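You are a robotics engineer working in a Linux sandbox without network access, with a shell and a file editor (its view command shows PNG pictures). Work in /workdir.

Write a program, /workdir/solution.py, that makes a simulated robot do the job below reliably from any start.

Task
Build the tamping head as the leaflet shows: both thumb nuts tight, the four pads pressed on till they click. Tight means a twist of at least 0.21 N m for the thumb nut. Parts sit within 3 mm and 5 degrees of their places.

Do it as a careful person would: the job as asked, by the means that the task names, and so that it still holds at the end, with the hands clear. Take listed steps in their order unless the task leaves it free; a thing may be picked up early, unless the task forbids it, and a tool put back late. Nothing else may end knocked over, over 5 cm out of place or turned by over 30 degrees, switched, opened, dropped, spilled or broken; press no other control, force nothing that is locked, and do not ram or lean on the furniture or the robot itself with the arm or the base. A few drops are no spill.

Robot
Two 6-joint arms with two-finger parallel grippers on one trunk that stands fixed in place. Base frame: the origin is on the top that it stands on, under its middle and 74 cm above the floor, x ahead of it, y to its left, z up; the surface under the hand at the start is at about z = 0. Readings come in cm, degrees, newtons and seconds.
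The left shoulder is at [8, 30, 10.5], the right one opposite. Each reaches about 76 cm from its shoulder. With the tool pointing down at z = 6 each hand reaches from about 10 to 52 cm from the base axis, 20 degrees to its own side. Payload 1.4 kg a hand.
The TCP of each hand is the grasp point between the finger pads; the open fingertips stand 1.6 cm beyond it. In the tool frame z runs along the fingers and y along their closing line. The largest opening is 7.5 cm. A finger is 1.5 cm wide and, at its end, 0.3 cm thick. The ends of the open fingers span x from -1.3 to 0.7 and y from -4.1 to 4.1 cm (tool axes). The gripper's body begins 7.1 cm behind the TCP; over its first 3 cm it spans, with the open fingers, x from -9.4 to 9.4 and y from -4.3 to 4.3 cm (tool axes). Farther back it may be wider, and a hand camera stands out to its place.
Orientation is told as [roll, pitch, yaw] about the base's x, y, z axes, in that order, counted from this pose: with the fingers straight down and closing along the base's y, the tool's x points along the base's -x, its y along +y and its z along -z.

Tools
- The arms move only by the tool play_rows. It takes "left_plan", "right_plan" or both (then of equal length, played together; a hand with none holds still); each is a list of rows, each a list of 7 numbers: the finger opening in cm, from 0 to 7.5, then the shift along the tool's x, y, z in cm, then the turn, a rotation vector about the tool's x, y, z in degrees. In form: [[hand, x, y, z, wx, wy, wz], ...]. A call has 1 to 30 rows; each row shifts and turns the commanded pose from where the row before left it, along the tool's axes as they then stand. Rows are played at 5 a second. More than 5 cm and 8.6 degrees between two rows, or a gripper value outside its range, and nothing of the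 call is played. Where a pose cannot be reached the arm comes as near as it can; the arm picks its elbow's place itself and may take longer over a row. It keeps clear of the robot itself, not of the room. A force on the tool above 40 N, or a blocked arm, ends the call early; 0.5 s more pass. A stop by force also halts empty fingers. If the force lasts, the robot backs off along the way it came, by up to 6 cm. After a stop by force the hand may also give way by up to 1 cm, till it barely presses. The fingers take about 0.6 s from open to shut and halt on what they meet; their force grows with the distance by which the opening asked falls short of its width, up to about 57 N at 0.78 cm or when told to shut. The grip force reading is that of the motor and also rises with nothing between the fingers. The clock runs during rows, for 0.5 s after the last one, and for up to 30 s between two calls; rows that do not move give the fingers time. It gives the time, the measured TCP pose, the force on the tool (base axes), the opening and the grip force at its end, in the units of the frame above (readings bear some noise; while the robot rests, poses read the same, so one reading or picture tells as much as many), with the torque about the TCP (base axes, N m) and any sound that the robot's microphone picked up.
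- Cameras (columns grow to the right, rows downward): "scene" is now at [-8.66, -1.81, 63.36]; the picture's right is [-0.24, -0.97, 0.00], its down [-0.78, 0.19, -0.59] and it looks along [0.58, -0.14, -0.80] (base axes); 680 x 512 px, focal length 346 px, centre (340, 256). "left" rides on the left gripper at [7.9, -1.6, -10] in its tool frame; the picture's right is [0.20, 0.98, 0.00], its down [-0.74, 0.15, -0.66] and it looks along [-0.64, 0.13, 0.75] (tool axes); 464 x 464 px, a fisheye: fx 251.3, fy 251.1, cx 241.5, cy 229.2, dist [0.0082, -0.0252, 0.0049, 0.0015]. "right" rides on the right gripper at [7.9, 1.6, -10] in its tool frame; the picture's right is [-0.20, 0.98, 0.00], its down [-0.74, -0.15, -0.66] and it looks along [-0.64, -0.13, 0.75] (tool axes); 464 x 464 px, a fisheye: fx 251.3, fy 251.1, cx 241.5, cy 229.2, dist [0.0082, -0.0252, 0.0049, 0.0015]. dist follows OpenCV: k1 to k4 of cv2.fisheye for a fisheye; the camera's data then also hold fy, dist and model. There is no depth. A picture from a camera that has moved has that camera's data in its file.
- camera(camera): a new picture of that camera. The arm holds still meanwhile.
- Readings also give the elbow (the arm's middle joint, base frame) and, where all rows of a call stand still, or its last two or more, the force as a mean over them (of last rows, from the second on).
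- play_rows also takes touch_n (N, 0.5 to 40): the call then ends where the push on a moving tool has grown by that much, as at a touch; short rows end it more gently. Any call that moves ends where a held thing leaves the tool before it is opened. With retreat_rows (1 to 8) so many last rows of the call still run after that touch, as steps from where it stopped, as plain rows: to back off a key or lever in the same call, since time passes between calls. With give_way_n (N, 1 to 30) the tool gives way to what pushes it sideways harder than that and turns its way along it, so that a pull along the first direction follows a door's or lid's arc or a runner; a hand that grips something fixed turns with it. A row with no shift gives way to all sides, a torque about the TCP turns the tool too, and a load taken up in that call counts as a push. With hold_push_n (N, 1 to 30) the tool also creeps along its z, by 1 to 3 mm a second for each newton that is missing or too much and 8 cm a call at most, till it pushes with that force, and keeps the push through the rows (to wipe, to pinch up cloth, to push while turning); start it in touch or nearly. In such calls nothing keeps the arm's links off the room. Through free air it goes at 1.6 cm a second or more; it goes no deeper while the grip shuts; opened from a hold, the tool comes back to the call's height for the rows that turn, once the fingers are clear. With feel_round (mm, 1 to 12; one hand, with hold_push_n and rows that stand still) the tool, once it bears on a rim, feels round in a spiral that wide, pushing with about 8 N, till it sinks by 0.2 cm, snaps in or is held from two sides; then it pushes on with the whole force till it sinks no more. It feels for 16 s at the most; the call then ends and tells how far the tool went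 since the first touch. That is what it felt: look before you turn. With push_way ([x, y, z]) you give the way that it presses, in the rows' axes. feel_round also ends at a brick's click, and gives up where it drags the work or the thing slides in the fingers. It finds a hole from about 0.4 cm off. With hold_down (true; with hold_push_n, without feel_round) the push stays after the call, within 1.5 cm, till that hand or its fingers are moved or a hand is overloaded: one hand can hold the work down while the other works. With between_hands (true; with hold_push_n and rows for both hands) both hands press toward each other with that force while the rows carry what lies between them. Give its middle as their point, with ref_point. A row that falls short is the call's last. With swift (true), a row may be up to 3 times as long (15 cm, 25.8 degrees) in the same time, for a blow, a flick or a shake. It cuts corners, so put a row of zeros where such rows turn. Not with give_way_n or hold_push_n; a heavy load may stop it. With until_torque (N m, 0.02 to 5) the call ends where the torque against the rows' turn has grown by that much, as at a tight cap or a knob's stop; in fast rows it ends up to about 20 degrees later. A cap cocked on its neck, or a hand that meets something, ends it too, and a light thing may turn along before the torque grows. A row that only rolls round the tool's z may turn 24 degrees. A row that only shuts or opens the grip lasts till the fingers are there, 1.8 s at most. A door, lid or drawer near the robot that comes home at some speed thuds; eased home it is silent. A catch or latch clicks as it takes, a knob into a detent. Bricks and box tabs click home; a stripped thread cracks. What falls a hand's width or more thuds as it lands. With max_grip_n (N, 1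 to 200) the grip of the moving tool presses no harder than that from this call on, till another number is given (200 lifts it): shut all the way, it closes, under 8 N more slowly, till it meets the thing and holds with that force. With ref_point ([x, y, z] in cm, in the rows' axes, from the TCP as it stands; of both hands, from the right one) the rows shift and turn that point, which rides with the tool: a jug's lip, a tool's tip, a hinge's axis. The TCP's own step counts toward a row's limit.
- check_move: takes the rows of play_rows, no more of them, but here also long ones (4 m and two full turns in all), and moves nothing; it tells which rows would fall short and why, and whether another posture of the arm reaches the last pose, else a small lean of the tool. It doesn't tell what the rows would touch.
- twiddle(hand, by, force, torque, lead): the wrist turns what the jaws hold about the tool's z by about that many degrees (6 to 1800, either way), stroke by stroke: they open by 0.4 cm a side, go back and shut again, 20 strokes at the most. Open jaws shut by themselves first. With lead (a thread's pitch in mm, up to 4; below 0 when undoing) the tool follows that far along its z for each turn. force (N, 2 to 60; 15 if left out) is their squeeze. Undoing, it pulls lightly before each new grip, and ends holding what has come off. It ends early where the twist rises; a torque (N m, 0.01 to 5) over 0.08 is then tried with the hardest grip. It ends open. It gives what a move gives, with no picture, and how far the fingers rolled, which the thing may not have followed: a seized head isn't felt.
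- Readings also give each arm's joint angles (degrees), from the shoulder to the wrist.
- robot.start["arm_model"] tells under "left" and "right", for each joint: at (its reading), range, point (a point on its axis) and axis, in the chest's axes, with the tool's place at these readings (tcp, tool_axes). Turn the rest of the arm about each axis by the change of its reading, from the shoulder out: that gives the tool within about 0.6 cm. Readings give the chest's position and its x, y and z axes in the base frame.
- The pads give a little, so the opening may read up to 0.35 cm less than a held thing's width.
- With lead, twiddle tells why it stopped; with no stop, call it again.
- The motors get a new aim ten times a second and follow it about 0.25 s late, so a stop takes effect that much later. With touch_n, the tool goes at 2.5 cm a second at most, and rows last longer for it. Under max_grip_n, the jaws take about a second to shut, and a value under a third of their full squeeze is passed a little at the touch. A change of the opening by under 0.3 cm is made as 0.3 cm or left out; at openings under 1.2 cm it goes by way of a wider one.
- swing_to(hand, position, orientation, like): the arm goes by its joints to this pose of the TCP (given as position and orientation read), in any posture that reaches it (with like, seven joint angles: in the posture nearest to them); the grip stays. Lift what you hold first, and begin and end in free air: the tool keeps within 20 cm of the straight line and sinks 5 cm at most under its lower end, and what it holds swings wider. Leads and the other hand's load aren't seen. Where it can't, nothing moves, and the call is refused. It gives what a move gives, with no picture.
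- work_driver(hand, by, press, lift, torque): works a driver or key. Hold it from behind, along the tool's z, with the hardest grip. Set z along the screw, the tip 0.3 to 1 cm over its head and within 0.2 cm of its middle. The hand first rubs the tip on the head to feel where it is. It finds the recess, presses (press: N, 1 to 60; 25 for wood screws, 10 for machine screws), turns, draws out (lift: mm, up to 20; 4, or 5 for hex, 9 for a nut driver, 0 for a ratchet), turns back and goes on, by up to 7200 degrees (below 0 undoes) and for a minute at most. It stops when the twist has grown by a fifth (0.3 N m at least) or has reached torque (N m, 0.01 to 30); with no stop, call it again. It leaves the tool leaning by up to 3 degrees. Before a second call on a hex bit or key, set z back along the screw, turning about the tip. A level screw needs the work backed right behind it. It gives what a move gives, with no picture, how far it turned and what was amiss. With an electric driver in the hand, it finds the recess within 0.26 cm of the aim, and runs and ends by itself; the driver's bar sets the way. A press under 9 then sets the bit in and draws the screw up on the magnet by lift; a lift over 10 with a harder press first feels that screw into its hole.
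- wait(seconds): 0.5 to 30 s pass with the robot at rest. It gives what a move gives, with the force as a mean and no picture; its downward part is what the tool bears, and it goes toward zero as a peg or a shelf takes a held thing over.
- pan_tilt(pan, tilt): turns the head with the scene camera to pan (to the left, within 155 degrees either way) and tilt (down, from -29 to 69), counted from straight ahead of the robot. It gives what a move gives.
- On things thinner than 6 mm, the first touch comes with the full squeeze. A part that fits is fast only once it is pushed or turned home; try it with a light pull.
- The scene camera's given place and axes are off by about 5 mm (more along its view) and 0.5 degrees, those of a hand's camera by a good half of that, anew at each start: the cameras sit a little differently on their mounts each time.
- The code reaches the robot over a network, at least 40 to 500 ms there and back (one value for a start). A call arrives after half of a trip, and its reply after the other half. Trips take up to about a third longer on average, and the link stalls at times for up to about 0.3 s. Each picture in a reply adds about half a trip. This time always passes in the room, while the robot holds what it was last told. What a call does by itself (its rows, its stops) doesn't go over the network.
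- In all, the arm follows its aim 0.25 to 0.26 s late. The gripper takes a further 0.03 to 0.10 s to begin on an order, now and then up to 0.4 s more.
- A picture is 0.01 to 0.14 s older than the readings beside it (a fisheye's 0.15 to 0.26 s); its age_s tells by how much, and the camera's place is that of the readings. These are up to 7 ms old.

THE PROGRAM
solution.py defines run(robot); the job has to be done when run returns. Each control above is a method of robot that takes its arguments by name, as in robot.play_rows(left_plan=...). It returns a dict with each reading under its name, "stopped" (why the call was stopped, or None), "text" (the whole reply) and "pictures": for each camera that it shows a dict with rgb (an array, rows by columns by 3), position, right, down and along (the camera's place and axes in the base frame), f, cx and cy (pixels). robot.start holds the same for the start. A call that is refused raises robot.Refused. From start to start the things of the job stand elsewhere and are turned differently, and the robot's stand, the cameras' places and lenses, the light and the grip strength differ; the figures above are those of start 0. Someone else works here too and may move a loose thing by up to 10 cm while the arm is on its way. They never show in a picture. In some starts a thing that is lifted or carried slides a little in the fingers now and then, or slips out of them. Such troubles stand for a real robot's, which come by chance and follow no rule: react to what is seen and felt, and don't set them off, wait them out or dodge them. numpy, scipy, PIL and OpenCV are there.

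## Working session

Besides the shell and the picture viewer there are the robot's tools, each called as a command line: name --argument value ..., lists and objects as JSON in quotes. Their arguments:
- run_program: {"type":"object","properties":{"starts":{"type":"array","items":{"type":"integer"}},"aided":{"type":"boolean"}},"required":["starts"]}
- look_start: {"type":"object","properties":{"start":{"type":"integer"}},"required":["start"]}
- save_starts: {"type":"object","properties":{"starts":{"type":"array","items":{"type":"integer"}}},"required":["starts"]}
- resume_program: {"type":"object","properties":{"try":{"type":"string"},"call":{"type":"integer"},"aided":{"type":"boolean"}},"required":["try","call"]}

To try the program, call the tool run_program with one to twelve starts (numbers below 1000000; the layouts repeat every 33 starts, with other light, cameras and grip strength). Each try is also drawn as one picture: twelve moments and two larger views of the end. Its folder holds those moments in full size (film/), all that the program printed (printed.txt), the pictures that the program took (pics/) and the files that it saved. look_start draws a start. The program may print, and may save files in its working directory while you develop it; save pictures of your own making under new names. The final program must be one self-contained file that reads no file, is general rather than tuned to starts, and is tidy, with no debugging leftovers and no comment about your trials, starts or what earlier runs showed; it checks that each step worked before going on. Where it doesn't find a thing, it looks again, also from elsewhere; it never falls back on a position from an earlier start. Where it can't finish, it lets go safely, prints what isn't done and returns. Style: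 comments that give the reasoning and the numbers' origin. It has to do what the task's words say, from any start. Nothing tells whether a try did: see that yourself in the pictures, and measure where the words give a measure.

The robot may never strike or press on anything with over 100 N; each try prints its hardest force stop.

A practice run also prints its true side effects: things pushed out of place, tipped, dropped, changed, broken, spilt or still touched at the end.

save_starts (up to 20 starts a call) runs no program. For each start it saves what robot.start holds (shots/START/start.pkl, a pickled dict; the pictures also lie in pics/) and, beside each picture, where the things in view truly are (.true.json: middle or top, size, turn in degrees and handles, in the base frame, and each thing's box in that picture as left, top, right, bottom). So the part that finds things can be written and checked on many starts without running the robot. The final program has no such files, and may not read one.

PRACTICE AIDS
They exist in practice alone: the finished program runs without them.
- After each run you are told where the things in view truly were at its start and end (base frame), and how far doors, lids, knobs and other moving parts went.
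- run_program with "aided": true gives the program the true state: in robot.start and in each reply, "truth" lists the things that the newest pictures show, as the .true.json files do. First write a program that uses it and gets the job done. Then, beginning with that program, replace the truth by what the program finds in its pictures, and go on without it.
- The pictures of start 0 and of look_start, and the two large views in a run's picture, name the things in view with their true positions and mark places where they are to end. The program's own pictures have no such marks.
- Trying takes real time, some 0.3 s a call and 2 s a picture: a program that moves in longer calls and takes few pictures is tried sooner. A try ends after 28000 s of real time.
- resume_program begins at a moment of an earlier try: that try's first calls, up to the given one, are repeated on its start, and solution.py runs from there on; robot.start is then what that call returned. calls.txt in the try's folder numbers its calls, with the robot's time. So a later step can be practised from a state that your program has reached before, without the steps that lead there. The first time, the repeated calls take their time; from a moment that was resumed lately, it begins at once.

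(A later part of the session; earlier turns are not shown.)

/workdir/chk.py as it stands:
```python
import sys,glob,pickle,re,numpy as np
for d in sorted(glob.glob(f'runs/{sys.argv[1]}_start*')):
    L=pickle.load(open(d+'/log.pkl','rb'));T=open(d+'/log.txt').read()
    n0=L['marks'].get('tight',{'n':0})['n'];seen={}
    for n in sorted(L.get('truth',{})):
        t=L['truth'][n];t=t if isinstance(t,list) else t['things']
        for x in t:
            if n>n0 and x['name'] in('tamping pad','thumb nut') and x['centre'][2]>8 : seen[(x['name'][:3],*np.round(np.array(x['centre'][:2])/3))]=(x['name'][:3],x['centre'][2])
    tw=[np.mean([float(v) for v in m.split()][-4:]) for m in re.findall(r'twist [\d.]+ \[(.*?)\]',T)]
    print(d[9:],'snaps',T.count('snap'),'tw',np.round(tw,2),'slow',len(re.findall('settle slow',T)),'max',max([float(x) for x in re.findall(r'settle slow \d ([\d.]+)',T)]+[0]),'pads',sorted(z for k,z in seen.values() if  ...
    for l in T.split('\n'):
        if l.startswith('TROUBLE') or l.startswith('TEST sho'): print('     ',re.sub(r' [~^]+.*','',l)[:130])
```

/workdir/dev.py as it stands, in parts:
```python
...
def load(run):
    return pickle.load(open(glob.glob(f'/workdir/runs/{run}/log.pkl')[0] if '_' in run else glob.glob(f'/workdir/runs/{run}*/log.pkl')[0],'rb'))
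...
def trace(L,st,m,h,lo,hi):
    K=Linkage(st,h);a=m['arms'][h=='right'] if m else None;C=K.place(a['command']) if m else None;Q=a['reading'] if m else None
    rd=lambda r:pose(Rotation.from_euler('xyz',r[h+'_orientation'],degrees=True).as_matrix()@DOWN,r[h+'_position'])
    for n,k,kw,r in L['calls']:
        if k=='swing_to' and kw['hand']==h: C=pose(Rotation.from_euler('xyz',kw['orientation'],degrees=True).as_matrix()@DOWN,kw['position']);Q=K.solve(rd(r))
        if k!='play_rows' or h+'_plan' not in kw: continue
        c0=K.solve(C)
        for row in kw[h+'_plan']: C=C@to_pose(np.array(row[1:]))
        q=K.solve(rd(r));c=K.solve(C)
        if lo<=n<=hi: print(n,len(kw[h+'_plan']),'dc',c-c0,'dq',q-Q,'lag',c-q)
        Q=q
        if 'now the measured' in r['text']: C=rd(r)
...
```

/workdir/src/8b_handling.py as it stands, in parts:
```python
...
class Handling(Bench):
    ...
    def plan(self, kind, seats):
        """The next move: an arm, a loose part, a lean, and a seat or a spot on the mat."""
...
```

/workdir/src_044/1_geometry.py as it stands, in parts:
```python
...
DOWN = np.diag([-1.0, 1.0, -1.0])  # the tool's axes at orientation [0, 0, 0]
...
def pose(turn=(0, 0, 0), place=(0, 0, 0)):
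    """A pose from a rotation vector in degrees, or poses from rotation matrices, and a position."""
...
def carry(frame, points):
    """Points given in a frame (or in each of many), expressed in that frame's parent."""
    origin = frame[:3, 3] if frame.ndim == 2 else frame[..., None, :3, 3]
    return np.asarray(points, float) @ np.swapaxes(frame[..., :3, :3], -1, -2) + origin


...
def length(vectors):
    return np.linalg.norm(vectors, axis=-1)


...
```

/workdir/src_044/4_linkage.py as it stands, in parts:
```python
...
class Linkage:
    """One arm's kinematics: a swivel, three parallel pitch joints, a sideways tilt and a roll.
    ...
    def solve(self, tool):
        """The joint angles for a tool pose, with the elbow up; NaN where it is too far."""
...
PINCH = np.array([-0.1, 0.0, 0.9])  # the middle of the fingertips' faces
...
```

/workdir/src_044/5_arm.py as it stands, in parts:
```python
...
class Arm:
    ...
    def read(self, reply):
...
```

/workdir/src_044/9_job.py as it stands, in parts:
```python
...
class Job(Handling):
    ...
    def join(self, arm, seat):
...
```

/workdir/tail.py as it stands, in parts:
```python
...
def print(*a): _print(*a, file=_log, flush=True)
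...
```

```bash
cd /workdir; rmdir runs/044_start136 2>/dev/null; ls runs/044_start136 2>/dev/null; sed -i "s|for d in sorted(glob.glob(f'runs/{sys.argv\[1\]}_start\*')):|for d in sorted(x[:-8] for x in glob.glob(f'runs/{sys.argv[1]}_start*/log.pkl')):|" chk.py; python chk.py 044; for s in 133 134 137 140 141 145 149 154 163 164 142; do grep -B3 "MARK ate0" runs/044_start$s/log.txt | grep inspect | cut -c1-70; done; grep -h "  work.*/.*/.*/" runs/044_start*/log.txt | awk '{print $(NF-2),$(NF-1),$NF}' | tr '\n' ';' | cut -c1-1500
```

```text
start133 snaps 4 tw [0.38 0.36 0.43] slow 1 max 0.14 pads [10.9, 10.9, 10.9, 10.9]
      TROUBLE a barrel rests otherwise than it seemed to 78
start134 snaps 4 tw [0.4  0.38 0.48] slow 9 max 0.2 pads [10.9, 10.9, 10.9, 10.9]
      TROUBLE a piston rod has slipped out of the hand 248
start137 snaps 4 tw [0.36 0.36 0.43] slow 9 max 0.19 pads [10.9, 10.9, 10.9, 10.9]
start140 snaps 4 tw [0.36 0.38 0.4 ] slow 18 max 0.23 pads [10.9, 10.9, 10.9, 10.9]
      TROUBLE the way to a place is barred 687
start141 snaps 4 tw [0.36 0.36 0.51] slow 23 max 1.09 pads [10.9, 10.9, 10.9, 10.9]
      TROUBLE a place is out of reach 129
      TROUBLE the left hand cannot get there 248
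      TROUBLE a thumb nut rests otherwise than it seemed to 336
      TROUBLE something holds the hand back 552
start142 snaps 4 tw [0.38 0.37 0.37] slow 3 max 0.29 pads [10.9, 10.9, 10.9, 10.9]
      TROUBLE a barrel rests otherwise than it seemed to 55
      TROUBLE something is in the way of a piston rod 289 nter(arm, self.bring(arm, seat), misses)
start145 snaps 4 tw [0.37 0.36 0.57] slow 33 max 0.83 pads [10.9, 10.9, 10.9, 10.9]
start149 snaps 4 tw [0.36 0.41 0.39] slow 10 max 1.51 pads [10.9, 10.9, 10.9, 10.9]
      TROUBLE something holds the hand back 269
      TROUBLE a pad rests otherwise than it seemed to 691
start154 snaps 4 tw [0.37 0.4  0.39] slow 43 max 0.97 pads [10.9, 10.9, 10.9, 10.9]
start163 snaps 4 tw [0.38 0.36 0.42] slow 9 max 0.23 pads [10.9, 10.9, 10.9, 10.9]
start164 snaps 4 tw [0.44 0.37 0.54] slow 13 max 0.16 pads [10.9, 10.9, 10.9, 10.9]
  inspect True [ 0.01  0.01  0.03  0.67  0.02 -0.01] 0.95 190
  inspect True [ 0.    0.    0.02  0.16  0.03 -0.02] 1.00 198
  inspect True [-0.03  0.01 -0.    0.66  0.04 -0.02] 1.00 183
  inspect True [ 0.01  0.01 -0.01  0.04 -0.03  0.01] 1.00 193
  inspect True [ 0.03  0.   -0.    0.06 -0.03  0.02] 1.00 189
  inspect True [ 0.03 -0.01 -0.01  0.09  0.08 -0.04] 1.00 173
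  inspect True [ 0.   -0.    0.36 -0.39 -1.89  0.03] 0.97 186
  inspect True [-0.01  0.   -0.01 -0.21  0.06  0.  ] 0.99 194
  inspect True [-0.03  0.01 -0.02  0.94  0.02 -0.02] 0.94 179
  inspect True [ 0.02  0.   -0.01  0.29  0.01 -0.  ] 0.93 176
  inspect True [ 0.03 -0.   -0.02  0.68 -0.02 -0.06] 0.99 190
0.84/364 0.68/294 0.66/287;0.82/339 0.67/282 0.62/264;0.78/157 0.62/125 0.39/78;0.74/139 0.60/114 0.42/78;0.80/153 0.71/141 0.77/144;0.78/155 0.63/124 0.70/137;0.79/143 0.61/110 0.45/79;0.75/137 0.61/111 0.37/64;0.75/300 0.61/247 0.66/272;0.73/276 0.56/210 0.61/230;0.67/254 0.53/206 0.58/221;0.68/229 0.52/182 0.60/201;0.81/364 0.60/272 0.59/271;0.85/371 0.62/272 0.62/275;0.83/171 0.73/151 0.37/76;0.85/165 0.71/138 0.35/68;0.64/265 0.61/252 0.44/183;0.64/263 0.62/256 0.49/205;0.86/285 0.72/230 0.67/220;0.86/271 0.71/223 0.65/204;0.62/85 0.55/77 0.56/77;0.61/81 0.57/79 0.58/77;0.69/142 0.60/124 0.44/90;0.70/136 0.53/106 0.34/69;0.69/104 0.70/112 0.70/107;0.83/129 0.64/95 0.68/105;0.85/271 0.78/244 0.67/211;0.86/260 0.78/236 0.62/187;0.61/271 0.56/257 0.83/373;0.60/263 0.54/241 0.86/381;0.74/152 0.50/101 0.72/148;0.73/141 0.49/95 0.68/131;0.68/297 0.55/249 0.56/248;0.67/291 0.55/244 0.55/242;0.73/149 0.43/86 0.72/148;0.71/134 0.38/72 0.65/124;0.61/271 0.54/243 0.58/267;0.71/301 0.59/249 0.53/236;0.63/119 0.54/102 0.37/68;0.67/122 0.62/113 0.46/82;0.83/116 0.58/81 0.75/104;0.87/120 0.57/81 0.68/94;0.76/209 0.50/139 0.47/133;0.76/201 0.52/141 0.40/105;
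```

```bash
cd /workdir && f(){ echo "== $1 $2"; grep -B$3 -A$4 "^TROUBLE.* $2 " runs/044_start$1/log.txt | grep -v "^MARK\|^A step" | cut -c1-200; }; f 140 687 8 3; f 141 552 9 3; f 142 289 8 6; f 149 269 8 3
```

```text
== 140 687
  settle slow 3 0.10 670
  dip [0. 0.] [-0.    0.01] z -0.72 press 0.15 [ 0.81 -0.21  0.1 ] 672
  press 6 [4.4, -0.6, 11.2]
  #674 heard snap
  press 12 [1.3, -1.3, 15.2]
  inspect True [-0.07  0.05  0.03  0.03 -0.22  0.  ] 0.88 49
plan pad 4.0 right [  6.88 -15.16] 0 40 3.0
TROUBLE the way to a place is barred 687 ^^^^^^^^^^^^^^^^^^^^^^^^^^^^^^^^^^^^^^^^
plan pad 4.4 left [  7.19 -15.4 ] 0 20 3.0
== 141 552
  grip 35 [-0.1  -0.41 -0.2 ] 2.83 535
    turned 144 [-0.05 -0.19 -0.01] 0.1 None
  grip 35 [-0.07 -0.03  0.05] 2.79 541
    turned 144 [-0.06 -0.21 -0.11] 0.09 None
  settle slow 3 0.17 548
  settle slow 4 0.28 549
  settle slow 5 0.50 550
  settle slow 6 0.23 551
  settle slow 7 1.09 552
TROUBLE something holds the hand back 552 ~~~~~~~~~~^^^^^^^^^^^^^^^^^^^^^^^^^^
stroke left 20 152 12.7
== 142 289
  held [-0.02  0.04 -0.03  0.41 -0.42 -0.04] 0.85 45
  held [-0.16 -0.08  0.15 -1.06  1.91 -0.02] 0.79 42
  work [-0.01 -0.06 -0.03  0.05 -0.01 -0.01] 0.68/189
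  held [-0.01 -0.01  0.   -0.19  0.33  0.  ] 0.83 43
  work [ 0.   -0.04 -0.01  0.04 -0.04  0.01] 0.75/205
  settle slow 3 0.29 286
  settle slow 4 0.16 287
  dip [0. 0.] [0.67 0.6 ] z 0.13 press 1.06 [ 0.38 -0.85  0.19] 289
TROUBLE something is in the way of a piston rod 289 nter(arm, self.bring(arm, seat), misses)
  held [ 0.21  0.08 -0.17  1.07 -2.21  0.04] 0.91 48
  down [-0.06 -0.05  0.76 -0.08  0.04 -0.09] 0.0838030909828893
  down [-0.04 -0.03 -0.02 -0.02 -0.05 -0.09] 0.17057234258611587
  down [-0.03 -0.02 -0.06  0.17 -0.16 -0.05] 0.5416055046498889
== 149 269
  settle slow 3 0.05 253
  settle slow 4 0.06 254
  #257 swing_to REFUSED it found no way there; nothing moved
  picked [-0.04 -0.34  1.18  6.36  3.8   1.65] 1.08 260
  held [-0.09 -0.06  0.1  -0.19  0.7   0.04] 0.88 44
  held [-0.02 -0.02 -0.   -0.1   0.24  0.01] 0.67 35
  work [ 0.08  0.   -0.06 -0.07 -0.09  0.03] 0.84/241
  settle slow 3 1.51 269
TROUBLE something holds the hand back 269 ^^^^^^^^^^^^^^^^^^^^^^^^^^^^^^^^^^^^^^^^
  held [ 0.03  0.03 -0.05  0.13 -0.03 -0.01] 0.85 44
```

```bash
cd /workdir && cat > t2.py <<'E'
from dev import *
import sys
def tr(run,h,lo,hi,names=()):
    L=load(run);st=L['marks']['ready']['start'];K=Linkage(st,h);print('==',run)
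    rd=lambda r,h:pose(Rotation.from_euler('xyz',r[h+'_orientation'],degrees=True).as_matrix()@DOWN,r[h+'_position'])
    for n,k,kw,r in L['calls']:
        if lo<=n<=hi:
            if k=='camera':
                t=L['truth'][n];t=t if isinstance(t,list) else t['things']
                print(n,'cam',[(x['centre'],x.get('tilt')) for x in t if x['name'] in names and length(np.array(x['centre'][:2])-P[:2])<9]);continue
            T=rd(r,h);P=carry(T,PINCH);odd=[l for l in r['text'].split('\n') if l and l.split(':')[0] not in r and 'allow a turn' not in l]
            print(n,k[:4],len(kw.get(h+'_plan',[])),K.solve(T).round(1),P.round(2),r[h+'_finger_gap'],np.round(r[h+'_contact_force']),' '.join(odd)[:150])
if __name__=='__main__': tr(sys.argv[1],sys.argv[2],int(sys.argv[3]),int(sys.argv[4]),sys.argv[5:])
E
grep -B22 "^TROUBLE.* 289 " runs/044_start142/log.txt | grep plan; grep -B22 "^TROUBLE.* 269 " runs/044_start149/log.txt | grep plan;
```

```text
plan piston rod 2.5 right [51.33 -2.35] 0 20 -9.0
plan piston rod 1.7 right [39.85 -5.11] 0 10 3.0
plan piston rod 4.4 right [  4.39 -17.46] 0 -10 -3.0
```

```bash
cd /workdir && python t2.py 044_start142 right 281 291 'piston rod'; python t2.py 044_start149 right 248 272 'piston rod'
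```

```text
== 044_start142
== 044_start149Traceback (most recent call last):
  File "/workdir/t2.py", line 13, in <module>
    if __name__=='__main__': tr(sys.argv[1],sys.argv[2],int(sys.argv[3]),int(sys.argv[4]),sys.argv[5:])
                             ~~^^^^^^^^^^^^^^^^^^^^^^^^^^^^^^^^^^^^^^^^^^^^^^^^^^^^^^^^^^^^^^^^^^^^^^^^
  File "/workdir/t2.py", line 10, in tr
    print(n,'cam',[(x['centre'],x.get('tilt')) for x in t if x['name'] in names and length(np.array(x['centre'][:2])-P[:2])<9]);continue
                                                                                                                     ^
UnboundLocalError: cannot access local variable 'P' where it is not associated with a value
Traceback (most recent call last):
  File "/workdir/t2.py", line 13, in <module>
    if __name__=='__main__': tr(sys.argv[1],sys.argv[2],int(sys.argv[3]),int(sys.argv[4]),sys.argv[5:])
                             ~~^^^^^^^^^^^^^^^^^^^^^^^^^^^^^^^^^^^^^^^^^^^^^^^^^^^^^^^^^^^^^^^^^^^^^^^^
  File "/workdir/t2.py", line 10, in tr
    print(n,'cam',[(x['centre'],x.get('tilt')) for x in t if x['name'] in names and length(np.array(x['centre'][:2])-P[:2])<9]);continue
                                                                                                                     ^
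UnboundLocalError: cannot access local variable 'P' where it is not associated with a value
```

```bash
cd /workdir && python t2.py 044_start142 right 280 291 'piston rod'; python t2.py 044_start149 right 247 272 'piston rod'
```

```text
== 044_start142
280 play 29 [41.6  0.9 94.5 62.8 90.8 -2.9] [30.75 -8.7  15.86] 1.09 [4. 2. 2.] 
281 cam [([30.7, -9.4, 12.9], 1), ([30.9, -3.4, 6.8], 0)]
282 play 7 [ 41.7  -3.1 101.7  55.8  90.9  -3.1] [30.65 -8.72 14.79] 1.09 [4. 2. 2.] 
283 cam [([30.7, -9.3, 11.7], 3), ([30.9, -3.4, 6.8], 0)]
284 play 6 [ 41.7  -3.2 101.7  55.7  91.2  -3.3] [30.78 -8.75 14.87] 1.09 [ 1. -1. -2.] 
285 play 6 [ 41.8  -3.2 101.7  55.4  91.6  -3.3] [30.93 -8.74 14.92] 1.09 [ 1.  0. -0.] 
286 play 6 [ 41.8  -3.2 101.7  55.4  91.4  -3.3] [30.88 -8.69 14.92] 1.09 [ 0. -0. -2.] 
287 play 6 [ 41.3  -3.1 101.6  55.7  90.7  -3.3] [30.85 -8.78 14.9 ] 1.09 [-1.  1. -2.] 
288 play 6 [ 41.2  -3.1 101.6  55.6  91.1  -3.3] [30.97 -8.9  14.89] 1.09 [-1. -0. -1.] 
289 play 12 [ 41.2  -1.  101.1  54.4  91.   -3.4] [31.62 -8.35 14.13] 1.09 [-3. -2.  2.] 
290 play 6 [41.1 -0.1 97.1 57.6 91.  -3.4] [31.81 -8.2  15.49] 1.09 [-3. -2. -4.] 
291 play 6 [41.1  0.3 93.  61.  91.1 -3.4] [31.88 -8.17 17.13] 1.09 [-4. -2. -3.] 
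== 044_start149
247 play 7 [ 67.8 -26.1 131.7  79.5  82.7  58.4] [  4.83 -17.41   9.39] 3.82 [-1. -0.  2.] 
248 cam [([4.7, -17.3, 3.8], 0)]
249 play 9 [ 67.4 -31.5 138.9  71.7  82.5  58.1] [  4.97 -17.09   7.1 ] 3.82 [0. 3. 2.] 
250 cam [([4.7, -17.3, 3.8], 0)]
251 play 6 [ 67.3 -31.4 138.8  71.2  82.3  57.7] [  5.04 -16.91   7.1 ] 3.82 [-0.  1. -0.] 
252 play 6 [ 68.  -31.4 138.8  70.9  82.3  57.7] [  4.94 -16.81   7.08] 3.82 [ 1. -1. -1.] 
253 play 6 [ 68.1 -31.3 138.8  71.1  82.6  57.8] [  4.96 -16.9    7.06] 3.82 [0. 1. 0.] 
254 play 6 [ 68.7 -31.9 138.9  71.1  82.8  57.9] [  4.89 -16.93   7.12] 3.82 [ 2.  0. -0.] 
255 play 6 [ 67.9 -31.9 138.8  71.1  82.6  57.8] [  5.03 -16.88   7.16] 3.82 [0. 0. 0.] 
256 play 10 [ 67.7 -28.6 138.8  71.3  82.6  57.7] [  4.96 -17.13   6.61] 3.82 [-2. -2. -1.] 
258 play 8 [ 67.6 -28.9 138.8  71.3  82.4  57.7] [  4.95 -17.08   6.69] 3.82 [-1.  0. -1.] 
259 play 8 [ 67.7 -29.4 138.7  71.3  82.5  57.8] [  4.97 -17.05   6.79] 3.82 [-2. -0.  0.] 
260 play 6 [ 67.7 -32.8 138.8  71.3  82.3  57.7] [  4.97 -16.87   7.35] 1.08 [ 0. -0.  0.] 
261 cam [([4.5, -16.7, 3.9], 6)]
262 play 8 [ 67.5 -35.3 131.   79.1  82.2  57.5] [  4.97 -16.97  11.21] 1.08 [ 0.  0. -3.] 
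263 play 30 [  6.2  -0.2  81.1  77.   82.8 111.6] [ 40.91 -20.03  24.85] 1.08 [0. 1. 1.] 
264 play 9 [  6.5   9.9  83.   83.2  82.7 111.9] [ 39.69 -19.99  17.16] 1.08 [1. 0. 1.] 
265 cam [([39.6, -19.6, 14.0], 4), ([35.7, -13.9, 6.8], 0)]
266 play 8 [  7.5   7.1  87.7  79.4  82.6 111.9] [ 39.15 -19.41  16.62] 1.08 [5. 0. 1.] 
267 play 6 [ 10.4   7.3  87.6  78.8  86.4 114.2] [ 39.26 -18.85  16.27] 1.08 [ 1. -1.  0.] 
268 play 6 [ 10.6   9.   87.7  78.9  86.7 114.2] [ 39.37 -18.78  15.21] 1.08 [ 1. -1.  2.] 
269 play 6 [  7.1   8.8  87.7  79.7  82.8 114.2] [ 39.42 -19.71  15.63] 1.08 [ 2.  1. -1.] 
270 play 6 [  7.1   8.9  83.6  83.3  82.8 114.2] [ 39.38 -19.72  17.41] 1.08 [-1.  1. -3.] 
271 play 30 [-50.7 -22.3 111.6  81.9  83.   51.1] [ 21.29 -40.06  16.72] 1.08 [ 3. -1.  2.] 
272 play 4 [-50.8 -22.3 111.7  82.   83.3  50.6] [ 21.15 -40.06  16.65] 1.08 [ 2. -2.  1.] 
```

```bash
cd /workdir && python - <<'E'
from dev import *
L=load('044_start149')
for n,k,kw,r in L['calls']:
    if n in(256,258): print(n,r['stopped'],[l for l in r['text'].split('\n') if l.split(':')[0] not in r], [l for l in r['text'].split('\n') if 'stopped' in l])
L=load('044_start140')
for n,k,kw,r in L['calls']:
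    if n in(685,686,687): print(n,k,r['stopped'],[l for l in r['text'].split('\n') if l.split(':')[0] not in r])
E
grep -c REFUSED runs/0[34]*_start*/log.txt | grep -v ":0"; python t2.py 044_start140 right 682 689 'tamping pad'; sed -n 1,150p src/4_linkage.py
```

```text
256 None [] []
258 None [] []
685 camera None []
686 play_rows None []
687 swing_to None []
runs/030_start1/log.txt:7
runs/038_start20/log.txt:1
runs/039_start58/log.txt:1
runs/040_start22/log.txt:1
runs/044_start149/log.txt:1
== 044_start140


# ---------------------------------------------------------------------------- the arm's build

SHOULDER = np.array([0, 1, 0, 0, 0, 0])
PITCH = np.array([0, 1, 1, 1, 0, 0])


class Linkage:
    """One arm's kinematics: a swivel, three parallel pitch joints, a sideways tilt and a roll.
    Every method takes one posture or an array of them."""

    def __init__(self, start, side):
        model = start['arm_model'][side]
        chest = pose(squared_up(start['chest axes']), start['chest position'])
        self.moving = [i for i, (low, high) in enumerate(model['range']) if high > low]
        self.rest = np.array(model['at'])[self.moving]
        self.low, self.high = np.array(model['range'])[self.moving].T
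        self.limits = self.low + 0.2, self.high - 0.2
        self.points = carry(chest, np.array(model['point'])[self.moving])
        self.axes = unit(np.array(model['axis'])[self.moving] @ chest[:3, :3].T)
        self.tool = chest @ pose(squared_up(model['tool_axes']), model['tcp'])
        self.straight = self.rest[2] - angle_about(self.axes[1], *np.diff(self.points[1:4], axis=0))  # the elbow
        # The axes of the last two joints meet in the wrist.
        self.wrist = self.points[5] + self.axes[5] * ((self.points[4] - self.points[5]) @ self.axes[5])

    def moved(self, frame):
        """The same arm, moved as a whole."""
        other = copy.copy(self)
        other.points, other.wrist = carry(frame, self.points), carry(frame, self.wrist)
        other.axes, other.tool = self.axes @ frame[:3, :3].T, frame @ self.tool
        return other

    def link(self, joint, angles):
        turn = turns(self.axes[joint], angles)
        return pose(turn, self.points[joint] - turn @ self.points[joint])

    def links(self, joints):
        """How each link is moved from where the model has it."""
        angles = np.moveaxis(joints - self.rest, -1, 0)
        return list(itertools.accumulate((self.link(i, angles[i]) for i in range(6)), np.matmul))

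    def place(self, joints):
        return self.links(joints)[-1] @ self.tool

    def hinges(self, joints):
        """A point on each joint's axis, and the axes."""
        links = np.stack(self.links(joints), -3)
        return rotated(links[..., :3, :3], self.points) + links[..., :3, 3], rotated(links[..., :3, :3], self.axes)

    def levers(self, joints, point):
        """The cm that a point riding with the tool moves for a radian of each joint."""
        points, axes = self.hinges(joints)
        return np.cross(axes, point[..., None, :] - points)

    def loads(self, joints):
        """The weight's torque on each joint (N m), taking some 10 N at the elbow, the wrist and the hand."""
        points, axes = self.hinges(joints)
        hand = (self.place(joints) @ shift(-3.5, 0, -8))[..., :3, 3]
        total = 0
        for last, weight, point in ((1, 11, points[..., 2, :]), (2, 9, points[..., 3, :]), (5, 11, hand)):
            sink = -np.cross(axes, point[..., None, :] - points)[..., 2] / 100
            total = total + weight * sink * (np.arange(6) <= last)
        return total

    def swivel_to(self, point):
        """The first joint's angle that turns the arm towards a point."""
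        return self.rest[0] + angle_about(self.axes[0], np.cross(self.axes[1], Z), point - self.points[0])

    def solve(self, tool):
        """The joint angles for a tool pose, with the elbow up; NaN where it is too far."""
        pitch, (shoulder, elbow, knuckle) = self.axes[1], self.points[1:4]
        moved = tool @ inv(self.tool)
        wrist = rotated(moved[..., :3, :3], self.wrist) + moved[..., :3, 3]
        swivel = self.swivel_to(wrist) - self.rest[0]
        moved = self.link(0, -swivel) @ moved
        wrist = rotated(moved[..., :3, :3], self.wrist) + moved[..., :3, 3]
        pointing = rotated(moved[..., :3, :3], self.axes[5])
        at_rest = angle_about(self.axes[4], pitch, self.axes[5])
        tilt = np.sign(at_rest) * np.degrees(np.arccos(np.clip(pointing @ pitch, -1, 1))) - at_rest
        total = angle_about(pitch, turns(self.axes[4], tilt) @ self.axes[5], pointing)
        reach = wrist + turns(pitch, total) @ (knuckle - self.wrist) - shoulder
        upper, fore = elbow - shoulder, knuckle - elbow
        cosine = (length(reach) ** 2 - upper @ upper - fore @ fore) / (2 * length(upper) * length(fore))
        bend = np.degrees(np.arccos(np.where(abs(cosine) <= 1, cosine, np.nan))) - angle_about(pitch, upper, fore)
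        lift = angle_about(pitch, upper + turns(pitch, bend) @ fore, reach)
        unrolled = turns(pitch, total) @ turns(self.axes[4], tilt)
        roll = angle_about(pointing, unrolled @ self.tool[:3, 0], moved[..., :3, :3] @ self.tool[:3, 0])
        joints = self.rest + np.stack([swivel, lift, bend, total - lift - bend, tilt, roll], -1)
        middle = (self.low + self.high) / 2
        return middle + wrap(joints - middle)

    def swung_up(self, joints, point, height):
        """A posture turned at the shoulder alone, so that a point riding with the tool rises by height."""
        return joints + SHOULDER * np.degrees(height / self.levers(joints, point)[..., 1, 2:])

    def above(self, tool, height):
        """The joint angles for the pose straight above a tool pose; at full stretch, swung up from it."""
        joints = self.solve(shift(z=height) @ tool)
        stretched = ~(joints[..., 2] > self.straight + 15)
        if stretched.any():
            joints[stretched] = self.swung_up(self.solve(tool[stretched]), tool[stretched][:, :3, 3], height)
        return joints

    def leeway(self, joints):
        """Degrees to the nearest end of a joint's range. A straight elbow and a tool that points
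        sideways are singular, so those ranges count as shorter."""
        low = np.maximum(self.low + (0, 0, 0, 0, 25, 0), np.where(np.arange(6) == 2, self.straight + 4, -np.inf))
        spare = np.minimum(joints - low, self.high - joints - (0, 0, 0, 0, 25, 0))
        return np.nan_to_num(spare.min(-1), nan=-90)


# A finger by its depth along the tool's z: its back edge (x) and its thickness. It is cranked
# and pointed; its front edge is straight.
FINGER = np.array([(1.65, -0.4, 0.3), (0.9, -0.9, 0.4), (0.1, -1.6, 0.6), (-0.9, -2.4, 0.9), (-1.9, -3.2, 1.2),
                   (-3.0, -4.0, 1.6), (-4.3, -5.2, 2.3), (-5.8, -6.5, 2.8)])
FINGER_FRONT = 0.7
PINCH = np.array([-0.1, 0.0, 0.9])  # the middle of the fingertips' faces
PALM = Solid(box((-9.4, 0.7), (-6, 6), (-20, -5.8)))


def finger_solids(opening):
    return [Solid([(x, side * (opening / 2 + y), z) for z, back, thick in rows
                   for x in (back, FINGER_FRONT) for y in (0, thick)])
            for side in (1, -1) for rows in (FINGER[:4] + np.outer([1, 0, 0, 0], (0.2, 0, 0)), FINGER[3:])]


def hand_balls(opening, eye):
    """The hand as balls (x, y, z, radius) in the tool's frame. Each finger widens into its carriage."""
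    rows = [*FINGER[:6], (-4.4, -6.4, 2.1), (-6.0, -9.0, 2.5), (-7.3, -9.7, 2.7)]
    fingers = [(x, side * (opening + thick) / 2, z, thick / 2 + 0.05) for z, back, thick in rows for side in (1, -1)
               for x in np.linspace(back + thick / 2, FINGER_FRONT - thick / 4, 2 + int(-back / max(thick, 0.8)))]
    rails = np.c_[box((-7.6, -5.1, -2.6, -0.1), (-2.5, 0, 2.5), [-8.8]), np.full(12, 2.0)]
    motor = [(-4.4, 0, z, 3.5) for z in (-12.0, -15.0, -17.5)]
    camera = [(*eye + (0.5, 0, -0.9), 1.6), (2.2, eye[1] / 3, -11.5, 1.0), (5.2, eye[1] * 2 / 3, -11.3, 1.0)]
    return np.vstack([fingers, rails, motor, camera])


# The upper arm, the forearm and the wrist as balls: after which joint, how far on to the next, radius.
LIMBS = [(1, 0.5, 5), (1, 0.75, 5), (1, 1, 6), (2, 0.25, 5), (2, 0.5, 4.5), (2, 0.75, 4.5), (2, 1, 4.5), (3, 1, 3.5)]
ARM_BALLS = len(LIMBS) + 1


def arm_balls(linkage, joints):
    """The limbs, and the motor that stands out from the wrist."""
    points, axes = linkage.hinges(joints)
    centres = [points[..., i, :] * (1 - share) + points[..., i + 1, :] * share for i, share, _ in LIMBS]
    outward = np.sign((linkage.points[4] - linkage.wrist) @ linkage.axes[4])
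    centres.append(points[..., 4, :] + 2.3 * outward * axes[..., 4, :])
    return np.stack(centres, -2), np.r_[np.array(LIMBS)[:, 2], 3.7]Traceback (most recent call last):
  File "/workdir/t2.py", line 13, in <module>
    if __name__=='__main__': tr(sys.argv[1],sys.argv[2],int(sys.argv[3]),int(sys.argv[4]),sys.argv[5:])
                             ~~^^^^^^^^^^^^^^^^^^^^^^^^^^^^^^^^^^^^^^^^^^^^^^^^^^^^^^^^^^^^^^^^^^^^^^^^
  File "/workdir/t2.py", line 10, in tr
    print(n,'cam',[(x['centre'],x.get('tilt')) for x in t if x['name'] in names and length(np.array(x['centre'][:2])-P[:2])<9]);continue
                                                                                                                     ^
UnboundLocalError: cannot access local variable 'P' where it is not associated with a value
```

```bash
cd /workdir && sed -i 's/print(.==.,run)/print("==",run);P=np.zeros(3)/' t2.py && python - <<'E'
from dev import *
for run,ns in(('044_start149',(256,)),('044_start140',(686,))):
  L=load(run)
  for n,k,kw,r in L['calls']:
    if n in ns: print(n,r['text'][:700])
  print(L['marks']['ready']['start']['arm_model']['right']['range'])
E
python t2.py 044_start140 right 682 689 'tamping pad'
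```

```text
256 time: 710.0
left_position: [26.76, 35.41, 52.11]
left_orientation: [-9.5, -84.7, 24.1]
left_contact_force: [0.2, -0.2, 0.6]
left_wrist_torque: [0.0, 0.02, 0.0]
left_finger_gap: 7.49
left_gripper_force: 0.1
left_joint angles: [-15.4, -24.9, 0.0, 54.9, 65.2, 89.1, 0.8]
left_elbow: [-2.79, 27.62, 34.4]
right_position: [4.98, -17.17, 7.51]
right_orientation: [2.7, 7.1, 10.0]
right_contact_force: [-2.0, -2.1, -0.8]
right_wrist_torque: [-0.02, -0.05, -0.01]
right_finger_gap: 3.82
right_gripper_force: 0.0
right_joint angles: [67.6, -28.6, 0.0, 138.8, 71.3, 82.6, 57.7]
right_elbow: [1.9, -39.81, 33.71]
right hand out of reach, approached as far as the arm can: row 5 (row 5: the arm would meet the ro
[[-148.0, 173.0], [-88.0, 118.0], [0.0, 0.0], [2.0, 175.0], [-88.0, 88.0], [2.0, 178.0], [-118.0, 118.0]]
686 time: 1577.5
left_position: [25.6, 35.73, 50.82]
left_orientation: [-6.2, -82.0, 22.8]
left_contact_force: [0.1, 1.5, 0.2]
left_wrist_torque: [-0.03, 0.06, -0.06]
left_finger_gap: 6.79
left_gripper_force: 0.0
left_joint angles: [-16.4, -26.1, 0.0, 55.7, 68.4, 90.1, 0.9]
left_elbow: [-3.22, 27.29, 34.21]
right_position: [6.93, -13.02, 4.88]
right_orientation: [-13.2, -38.6, 169.8]
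right_contact_force: [5.5, 0.3, 6.8]
right_wrist_torque: [-0.23, 0.15, 0.16]
right_finger_gap: 5.69
right_gripper_force: 0.1
right_joint angles: [60.6, -29.1, 0.0, 146.4, 61.5, 49.6, -104.1]
right_elbow: [0.7, -39.4, 33.61]
right hand out of reach, approached as far as the arm can: row 5 (row 5: the arm would meet t
[[-148.0, 173.0], [-88.0, 118.0], [0.0, 0.0], [2.0, 175.0], [-88.0, 88.0], [2.0, 178.0], [-118.0, 118.0]]
== 044_start140
682 cam []
683 swin 0 [  61.5  -33.8  133.1   79.5   49.6 -103.1] [  5.49 -13.82  10.98] 6.79 [ 0. -1. -0.] 
684 play 12 [  58.6  -25.6  141.6   69.6   49.1 -106.1] [  6.24 -13.55   5.6 ] 5.73 [-1.  0.  2.] 
685 cam [([7.0, -15.3, 1.3], 0)]
686 play 9 [  60.6  -29.1  146.3   61.6   49.6 -104.1] [  6.35 -12.71   4.26] 5.69 [6. 0. 7.] 
687 swin 0 [  60.5  -29.1  146.4   61.6   49.6 -104. ] [  6.39 -12.73   4.25] 5.69 [ 0. -0.  1.] 
688 play 6 [  60.7  -30.3  143.    65.7   49.8 -103.7] [  6.37 -12.71   5.91] 5.73 [ 1. -0. -2.] 
689 play 30 [ 60.3 -23.7  54.9  67.2  90.8  -2.4] [ 17.75 -10.27  50.88] 5.73 [ 1. -0. -2.] 
```

```bash
cd /workdir && cat > t.py <<'E'
import glob,re
N=0
for f in sorted(glob.glob('runs/039_start*/log.txt')+glob.glob('runs/04*_start*/log.txt')):
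    L=open(f).read().split('\n');plan=''
    for i,l in enumerate(L):
        if l.startswith('plan'): plan=l
        if l.startswith('  picked'):
            v=[float(x) for x in re.findall(r'-?\d+\.\d*',l)];N+=1
            if max(map(abs,v[:3]))>0.45:
                nxt=[x for x in L[i+1:i+25] if x.startswith(('MARK','plan','TROUBLE'))][0]
                print(f[5:-8],re.sub(r'\(array.*','',plan[5:]),v[:3],'|',nxt[:45])
print(N)
E
python t.py
```

```text
039_start56 pad 2.0 right [ -0.84 -17.53] 30 9.0 [-0.14, 0.63, 0.03] | MARK pad0 call 736
040_start13 piston rod 7.5 left [17.84 37.96] 96 70  [0.17, 0.1, 0.58] | plan piston rod 2.2 left [40.78 40.18] 0 20 9
040_start2 piston rod 5.1 left [57.15  3.13] 0 40 -9.0 [0.01, -0.45, -0.5] | MARK rod1 call 340
040_start22 barrel 5.6 right [ 20.02 -34.04] 90 60  [0.28, -0.39, 0.64] | plan barrel 1.3 right [34.53 16.85] 0 30 -9.0
040_start22 pad 7.2 right [ 75.29 -37.84] 0 55  [1.78, -0.14, 0.06] | plan pad 0.4 right [ 44.49 -38.08] 0 10 -3.0
040_start8 pad 2.8 right [  6.82 -15.11] 0 30 -3.0 [0.06, 0.61, -0.04] | MARK pad1 call 1065
041_start1 barrel 0.5 right [28.11 20.46] 0 20 -9.0 [-0.08, 0.15, 0.52] | MARK rel0 call 210
041_start10 piston rod 2.5 right [51.24 -2.34] 0 20 -9.0 [-0.65, -0.03, -0.18] | MARK rod1 call 320
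041_start8 pad 3.1 right [  6.91 -15.12] 0 30 -3.0 [-0.09, 0.75, -0.02] | MARK pad1 call 946
041_start81 barrel 5.0 left [69.75 45.75] 0 50  [0.6, -0.14, 0.18] | plan barrel 0.1 left [20.24  1.54] 0 10 -3.0
043_start113 pad 2.3 right [  6.01 -13.94] 0 30 3.0 [0.58, 0.68, -0.1] | MARK pad0 call 768
043_start114 barrel 27.9 left [79.68 30.28] 0 67  [0.66, 0.36, -0.01] | plan barrel 0.2 left [48.05 38.08] 0 10 9.0
043_start114 piston rod 2.5 left [57.17 19.5 ] 0 20 3.0 [0.79, 0.08, 0.32] | MARK rod2 call 452
043_start114 pad 0.3 left [47.07 -0.87] 0 20 3.0 [-0.49, -0.1, -0.36] | MARK pad3 call 1107
044_start140 barrel 0.4 left [57.83 47.5 ] 0 20 9.0 [0.56, -0.0, 0.44] | MARK rel0 call 173
044_start140 pad 4.4 left [  7.19 -15.4 ] 0 20 3.0 [0.36, -0.01, 0.7] | MARK pad0 call 722
044_start145 piston rod 4.8 left [65.98 20.33] 0 40 -9.0 [0.56, 0.04, -0.06] | MARK rod1 call 242
044_start145 piston rod 9.5 left [78.98 25.87] 0 70  [-0.83, -0.06, -0.11] | plan piston rod 2.2 left [42.59 40.27] 0 20 9
044_start149 piston rod 4.4 right [  4.39 -17.46] 0 -10 -3.0 [-0.04, -0.34, 1.18] | TROUBLE something holds the hand back 269 ^^^
044_start154 thumb nut 9.3 right [ 61.82 -52.17] 0 30  [0.42, -0.09, 0.78] | plan thumb nut 4.3 right [ 30.38 -25.81] 0 10
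044_start154 pad 0.4 right [ 61.44 -28.77] 0 20 -9.0 [-0.0, -0.03, 0.65] | MARK pad2 call 758
044_start163 pad 0.3 left [ 30.33 -17.33] 0 20 -9.0 [-0.04, 0.09, -0.52] | MARK pad2 call 662
1010
```

```bash
cd /workdir && cat > t.py <<'E'
from dev import *
L=load('044_start141');st=L['marks']['ready']['start']
np.set_printoptions(precision=2,suppress=True,linewidth=200,floatmode='fixed')
trace(L,st,None,'left',543,552)
E
sed -i 's/c0=K.solve(C)/c0=K.solve(C)/' dev.py; python t.py; python t2.py 044_start141 left 543 552
```

```text
543 2 dc [-0.36  1.63  0.16  0.12  0.45  2.76] dq [-0.16  0.38 -0.47  0.60 -0.06 -1.43] lag [ 0.33 -1.32  0.97 -1.31  0.03  1.61]
544 2 dc [ 0.00  0.38 -0.47  0.61  0.00  0.00] dq [ 0.12  0.02 -0.99  0.33  0.08  0.63] lag [ 0.21 -0.96  1.49 -1.03 -0.05  0.97]
545 25 dc [ -4.07  -2.03   0.48   0.01  19.85 138.67] dq [ -3.80  -0.46   0.37  -0.17  18.96 138.52] lag [-0.05 -2.53  1.60 -0.84  0.85  1.12]
546 6 dc [-0.00  1.59  2.09 -1.25 -1.87 -0.00] dq [-0.01  0.03  0.29 -0.22 -0.47  0.34] lag [-0.04 -0.96  3.40 -1.88 -0.55  0.78]
547 6 dc [-0.00  0.03  1.80 -0.58 -0.20 -0.00] dq [ 0.01  0.17  2.02 -0.48 -0.22 -0.00] lag [-0.05 -1.11  3.18 -1.98 -0.54  0.79]
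548 6 dc [-0.00 -1.55 -2.69 -0.29 -0.00  0.00] dq [ 0.00 -0.14 -1.44 -0.48  0.02  0.07] lag [-0.05 -2.52  1.93 -1.79 -0.56  0.72]
549 6 dc [ 0.00  1.58  1.22  2.29  0.00 -0.00] dq [-0.05  0.07  0.09  1.71 -0.07 -0.05] lag [ 0.00 -1.01  3.06 -1.21 -0.48  0.76]
550 6 dc [ 1.05  0.07 -2.57 -0.50  2.05  0.00] dq [ 0.39 -0.15 -1.70 -0.22  0.75 -0.01] lag [ 0.66 -0.79  2.19 -1.48  0.82  0.77]
551 6 dc [-0.00 -0.15  2.83 -1.11 -1.59 -0.00] dq [ 0.04  0.25  1.73 -0.66 -0.23  0.08] lag [ 0.62 -1.19  3.29 -1.93 -0.54  0.69]
552 6 dc [-0.00  0.25 -2.80  2.57  0.00 -0.00] dq [ 0.01 -0.13 -2.08  2.02 -0.06 -0.02] lag [ 0.61 -0.81  2.57 -1.38 -0.48  0.71]
== 044_start141
543 play 2 [  4.7  34.2  61.6  77.4  79.5 -67. ] [49.04 27.14 10.45] 2.79 [-7. -0. -4.] 
544 play 2 [  4.8  34.2  60.6  77.7  79.6 -66.3] [49.22 27.04 10.88] 4.5 [-6.  0. -3.] 
545 play 25 [ 1.  33.7 61.  77.6 98.5 72.2] [49.63 27.76 11.12] 4.5 [-1. -0. -4.] 
546 play 6 [ 1.  33.8 61.3 77.4 98.  72.5] [49.64 27.62 10.98] 4.5 [ 0. -0.  1.] 
547 play 6 [ 1.  33.9 63.3 76.9 97.8 72.5] [49.07 27.55  9.94] 4.5 [-2. -0.  2.] 
548 play 6 [ 1.  33.8 61.9 76.4 97.8 72.6] [49.84 27.54 10.72] 4.51 [-2.  1. -3.] 
549 play 6 [ 0.9 33.9 62.  78.1 97.8 72.6] [49.06 27.57 10.58] 4.5 [-2. -0.  0.] 
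550 play 6 [ 1.3 33.7 60.3 77.9 98.5 72.6] [49.78 27.49 11.47] 4.5 [-7.  1. -4.] 
551 play 6 [ 1.4 34.  62.  77.2 98.3 72.6] [49.43 27.4  10.5 ] 4.5 [1. 1. 2.] 
552 play 6 [ 1.4 33.8 59.9 79.2 98.2 72.6] [49.31 27.38 11.5 ] 4.5 [-3.  0. -1.] 
```

```bash
cd /workdir && for s in 154 145 141; do grep -E "settle slow|^plan|^stroke" runs/044_start$s/log.txt | awk '/^plan|^stroke/{if(o)print h" :"o; h=$1" "$2" "$3" "$4" "$5; o=""} /settle slow/{o=o" "$4"@"$5} END{if(o)print h" :"o}' | cut -c1-230; echo; done; cat > t.py <<'E'
from dev import *
import sys
L=load(sys.argv[1]);st=L['marks']['ready']['start']
np.set_printoptions(precision=1,suppress=True,linewidth=200,floatmode='fixed')
trace(L,st,None,sys.argv[2],int(sys.argv[3]),int(sys.argv[4]))
E
```

```text
plan barrel 0.3 left [42.15 : 0.17@79 0.13@80
plan piston rod 3.6 right : 0.02@239
plan piston rod 4.7 right : 0.08@286
plan thumb nut 9.3 right : 0.23@378 0.07@379 0.33@380
stroke right 10 160 14.6 : 0.34@573 0.14@574 0.25@575 0.46@584 0.24@585 0.07@586 0.17@587 0.51@596 0.33@597 0.77@598 0.17@599 0.57@600
plan pad 0.4 right [ : 0.09@710 0.35@711 0.68@712 0.29@713 0.16@714 0.11@719 0.25@720 0.21@721 0.97@722 0.58@723 0.08@735 0.15@747 0.21@748 0.21@749
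plan pad 2.8 right [ : 0.08@780 0.09@781 0.09@782 0.11@783 0.12@784
plan pad 7.9 right [ : 0.28@804 0.58@805 0.52@806 0.27@807 0.11@808

plan barrel 0.3 left [47.25 : 0.08@67
plan barrel 0.2 left [39.96 : 0.07@92 0.15@93
plan piston rod 3.3 left : 0.27@184 0.12@199
plan piston rod 9.5 left : 0.48@256 0.68@257 0.83@258 0.13@263 0.03@264 0.20@265 0.21@266
plan guide plate 1.9 right : 0.06@332 0.15@333 0.15@334 0.03@335 0.10@336 0.16@351 0.15@352 0.44@353 0.21@354 0.12@355
plan thumb nut 6.7 left : 0.11@414
stroke right 10 200 18.3 : 0.65@459
plan pad 0.3 left [28.56 : 0.10@703 0.10@704 0.09@705
plan pad 0.6 right [45.31 : 0.10@765
plan pad 1.1 left [ : 0.22@799 0.16@800 0.10@801 0.11@802 0.08@803

plan barrel 4.0 left [61.23 : 0.13@153 0.13@154 0.07@155
plan piston rod 2.2 left : 0.48@199 0.47@200 0.92@201 0.39@202 0.22@203
stroke left 10 144 13.1 : 0.23@489 0.39@499 0.57@500 0.17@517 0.69@518 0.36@527 0.31@528 0.49@529 0.44@530 0.25@531 0.17@548 0.28@549 0.50@550 0.23@551 1.09@552
```

```bash
cd /workdir && python t.py 044_start154 right 704 726 | cut -c1-140; echo; python t.py 044_start154 right 590 602| cut -c1-140; python t2.py 044_start154 right 717 725 | cut -c1-90
```

```text
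706 7 dc [ 0.9  5.2  5.8 -4.4  0.0 -0.0] dq [ 0.6  3.6  7.8 -5.2  0.1  0.1] lag [ 0.2  1.2 -1.5  0.4 -0.1 -0.2]
708 6 dc [ 0.0  1.6  1.1  0.5  1.1 -0.0] dq [0.0 3.2 0.5 0.8 0.4 0.1] lag [ 0.2 -0.4 -0.9  0.2  0.6 -0.3]
709 6 dc [-0.0 -3.5  0.4 -1.5  0.2  0.0] dq [ 0.0 -3.9  0.6 -2.0  0.2 -0.0] lag [ 0.2 -0.0 -1.1  0.7  0.5 -0.2]
710 6 dc [ 0.0  3.3 -1.5  1.8  0.0 -0.0] dq [ 0.0  1.6 -1.3  1.6  0.1  0.0] lag [ 0.2  1.7 -1.3  0.9  0.5 -0.3]
711 6 dc [ 0.0  0.7  0.7  0.2 -1.2 -0.0] dq [-0.0  1.0  0.8  0.5 -0.3 -0.1] lag [ 0.2  1.4 -1.4  0.6 -0.5 -0.2]
712 6 dc [-0.0 -4.0  0.7 -1.9 -0.1  0.0] dq [ 0.0 -1.7  0.9 -1.8  0.1  0.1] lag [ 0.2 -0.8 -1.7  0.5 -0.6 -0.3]
713 6 dc [ 0.0  3.5 -1.8  1.5  0.0 -0.0] dq [-0.0  0.7 -2.0  1.0 -0.1 -0.1] lag [ 0.2  2.0 -1.5  1.1 -0.5 -0.1]
714 6 dc [ 0.0  0.9  0.8  0.7  0.0 -0.0] dq [0.0 1.5 0.3 0.9 0.1 0.1] lag [ 0.1  1.4 -1.0  0.9 -0.6 -0.2]
715 6 dc [-0.0 -3.8  0.3 -1.5  1.3  0.0] dq [ 0.0 -1.3  0.3 -1.0  0.2 -0.0] lag [ 0.1 -1.1 -1.0  0.4  0.5 -0.2]
717 6 dc [ 0.0  1.1  0.3  0.7  0.1 -0.0] dq [ 0.0 -0.1  0.3  0.8  0.1  0.0] lag [ 0.1  0.1 -1.0  0.3  0.5 -0.2]
718 6 dc [ 0.0 -0.1  0.3 -1.1  0.1  0.0] dq [-0.0  0.0 -2.1 -0.3  0.1 -0.1] lag [ 0.2 -0.0  1.4 -0.4  0.5 -0.1]
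719 6 dc [-0.0  0.0  2.0 -0.1 -1.3 -0.0] dq [-0.1  0.6  3.2 -0.3 -0.4 -0.0] lag [ 0.2 -0.6  0.2 -0.2 -0.4 -0.1]
720 6 dc [ 0.0  0.6 -2.8  1.0 -0.1  0.0] dq [ 0.1 -0.5 -2.1  0.3  0.1  0.1] lag [ 0.1  0.5 -0.5  0.5 -0.6 -0.2]
721 6 dc [ 0.0  1.6 -0.1  0.5  1.6 -0.0] dq [-0.1 -0.0  2.0 -0.3  0.2 -0.0] lag [ 0.2  2.2 -2.6  1.3  0.7 -0.2]
722 6 dc [-0.0 -2.1  2.0 -2.0 -1.3  0.0] dq [-0.0  0.1  2.4 -1.9 -0.2 -0.0] lag [ 0.2 -0.1 -3.0  1.2 -0.4 -0.2]
723 6 dc [-0.0  0.1 -3.6  2.2 -0.1  0.0] dq [ 0.0  0.1 -7.9  3.4  0.0 -0.0] lag [ 0.2 -0.1  1.3 -0.0 -0.5 -0.1]
724 6 dc [ 0.0  0.1  4.3 -1.6  0.0 -0.0] dq [ 0.1  0.8  6.7 -2.1 -0.0  0.0] lag [ 0.1 -0.8 -1.1  0.4 -0.5 -0.2]
725 9 dc [-0.0 -1.9  0.4 -0.1 -0.0  0.0] dq [-0.0 -1.1 -0.0  0.3 -0.1 -0.0] lag [ 0.1 -1.6 -0.7  0.0 -0.4 -0.1]
726 6 dc [ 0.0  1.5 -0.0  0.3  0.0 -0.0] dq [-0.0 -0.1 -0.8  0.3  0.1  0.1] lag [ 0.1 -0.0  0.1  0.0 -0.6 -0.2]

590 21 dc [ -4.7  -1.5  -0.6   0.8  21.2 156.7] dq [ -3.9  -0.2   0.3  -0.2  19.7 153.3] lag [-0.2 -2.3 -0.0 -0.1  1.0  3.4]
591 2 dc [ 0.5  1.4  0.5 -0.6 -0.8 -3.3] dq [ 0.1  0.3 -0.4  0.5 -0.1  0.5] lag [ 0.2 -1.2  0.9 -1.1  0.3 -0.4]
592 2 dc [ 0.0  0.3 -0.4  0.5  0.0  0.0] dq [-0.0 -0.0 -0.6 -0.1  0.0 -0.2] lag [ 0.2 -0.9  1.1 -0.5  0.3 -0.1]
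593 26 dc [   4.3   -1.7   -0.1   -0.4  -20.5 -153.4] dq [   3.9   -0.4   -0.2   -0.5  -19.7 -153.1] lag [ 0.6 -2.3  1.3 -0.4 -0.5 -0.3]
594 6 dc [ 0.0  1.3  1.5 -0.8  1.6  0.0] dq [ 0.1 -0.1  0.7 -0.2  0.3 -0.3] lag [ 0.6 -0.8  2.1 -1.0  0.7 -0.1]
595 6 dc [-0.0 -0.1 -1.6  1.5  0.3 -0.0] dq [ 0.0  0.1 -0.4  1.1  0.5 -0.0] lag [ 0.5 -1.0  0.8 -0.6  0.5 -0.0]
596 6 dc [ 0.0  1.8 -0.4  0.3 -1.4  0.0] dq [-0.0  0.9 -0.3  0.2 -0.5 -0.3] lag [ 0.6 -0.1  0.8 -0.4 -0.4  0.3]
597 6 dc [-0.0 -2.9  1.8 -1.7 -0.0 -0.0] dq [ 0.0 -0.1  0.3 -0.8  0.0  0.1] lag [ 0.5 -2.9  2.3 -1.3 -0.4  0.1]
598 6 dc [ 0.0  2.0 -1.8  1.8  1.2  0.0] dq [-0.1  0.1 -0.9  1.4  0.2 -0.0] lag [ 0.6 -1.0  1.4 -0.9  0.6  0.2]
599 6 dc [-0.0 -2.0  2.1 -1.8 -0.0 -0.0] dq [ 0.0 -0.3  1.2 -1.3 -0.0 -0.0] lag [ 0.6 -2.7  2.4 -1.4  0.6  0.2]
600 6 dc [ 0.0  1.7 -1.9  1.6  0.0  0.0] dq [ 0.1  0.1 -0.5  0.8  0.0 -0.0] lag [ 0.5 -1.1  1.0 -0.6  0.6  0.2]
601 6 dc [-0.0 -1.8  1.5 -1.6  0.1 -0.0] dq [-0.0 -0.1  0.0 -0.7  0.1 -0.0] lag [ 0.5 -2.8  2.5 -1.5  0.6  0.2]
602 6 dc [ 0.0  1.9 -2.1  0.8  0.0  0.0] dq [ 0.1  0.0  0.1  0.7 -0.1  0.0] lag [ 0.5 -0.9  0.4 -1.3  0.7  0.2]
== 044_start154
717 play 6 [ 2.4 62.4 29.3 65.9 92.9  1.2] [ 61.59 -28.44   3.33] 6.77 [ 3. -1. -0.] 
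718 play 6 [ 2.4 62.5 27.2 65.5 93.1  1.2] [ 62.42 -28.48   4.45] 6.77 [-8.  0. -1.] 
719 play 6 [ 2.4 63.1 30.4 65.2 92.7  1.2] [ 61.4  -28.46   2.21] 6.77 [ 8. -0.  1.] 
720 play 6 [ 2.5 62.6 28.2 65.5 92.8  1.3] [ 62.05 -28.34   3.76] 6.77 [-3.  0. -2.] 
721 play 6 [ 2.4 62.6 30.3 65.3 93.   1.2] [ 61.5  -28.49   2.74] 6.77 [-8. -1. -2.] 
722 play 6 [ 2.4 62.7 32.7 63.3 92.8  1.2] [ 61.45 -28.46   1.55] 6.77 [-4.  1. -2.] 
723 play 6 [ 2.4 62.8 24.8 66.8 92.8  1.2] [ 62.59 -28.38   5.28] 6.77 [0. 0. 1.] 
724 play 6 [ 2.5 63.5 31.5 64.7 92.7  1.2] [ 61.14 -28.38   1.22] 6.77 [-5. -1. -3.] 
725 play 9 [ 2.5 62.5 31.5 65.  92.7  1.2] [ 61.19 -28.37   2.19] 6.77 [-1.  1. -2.] 
```

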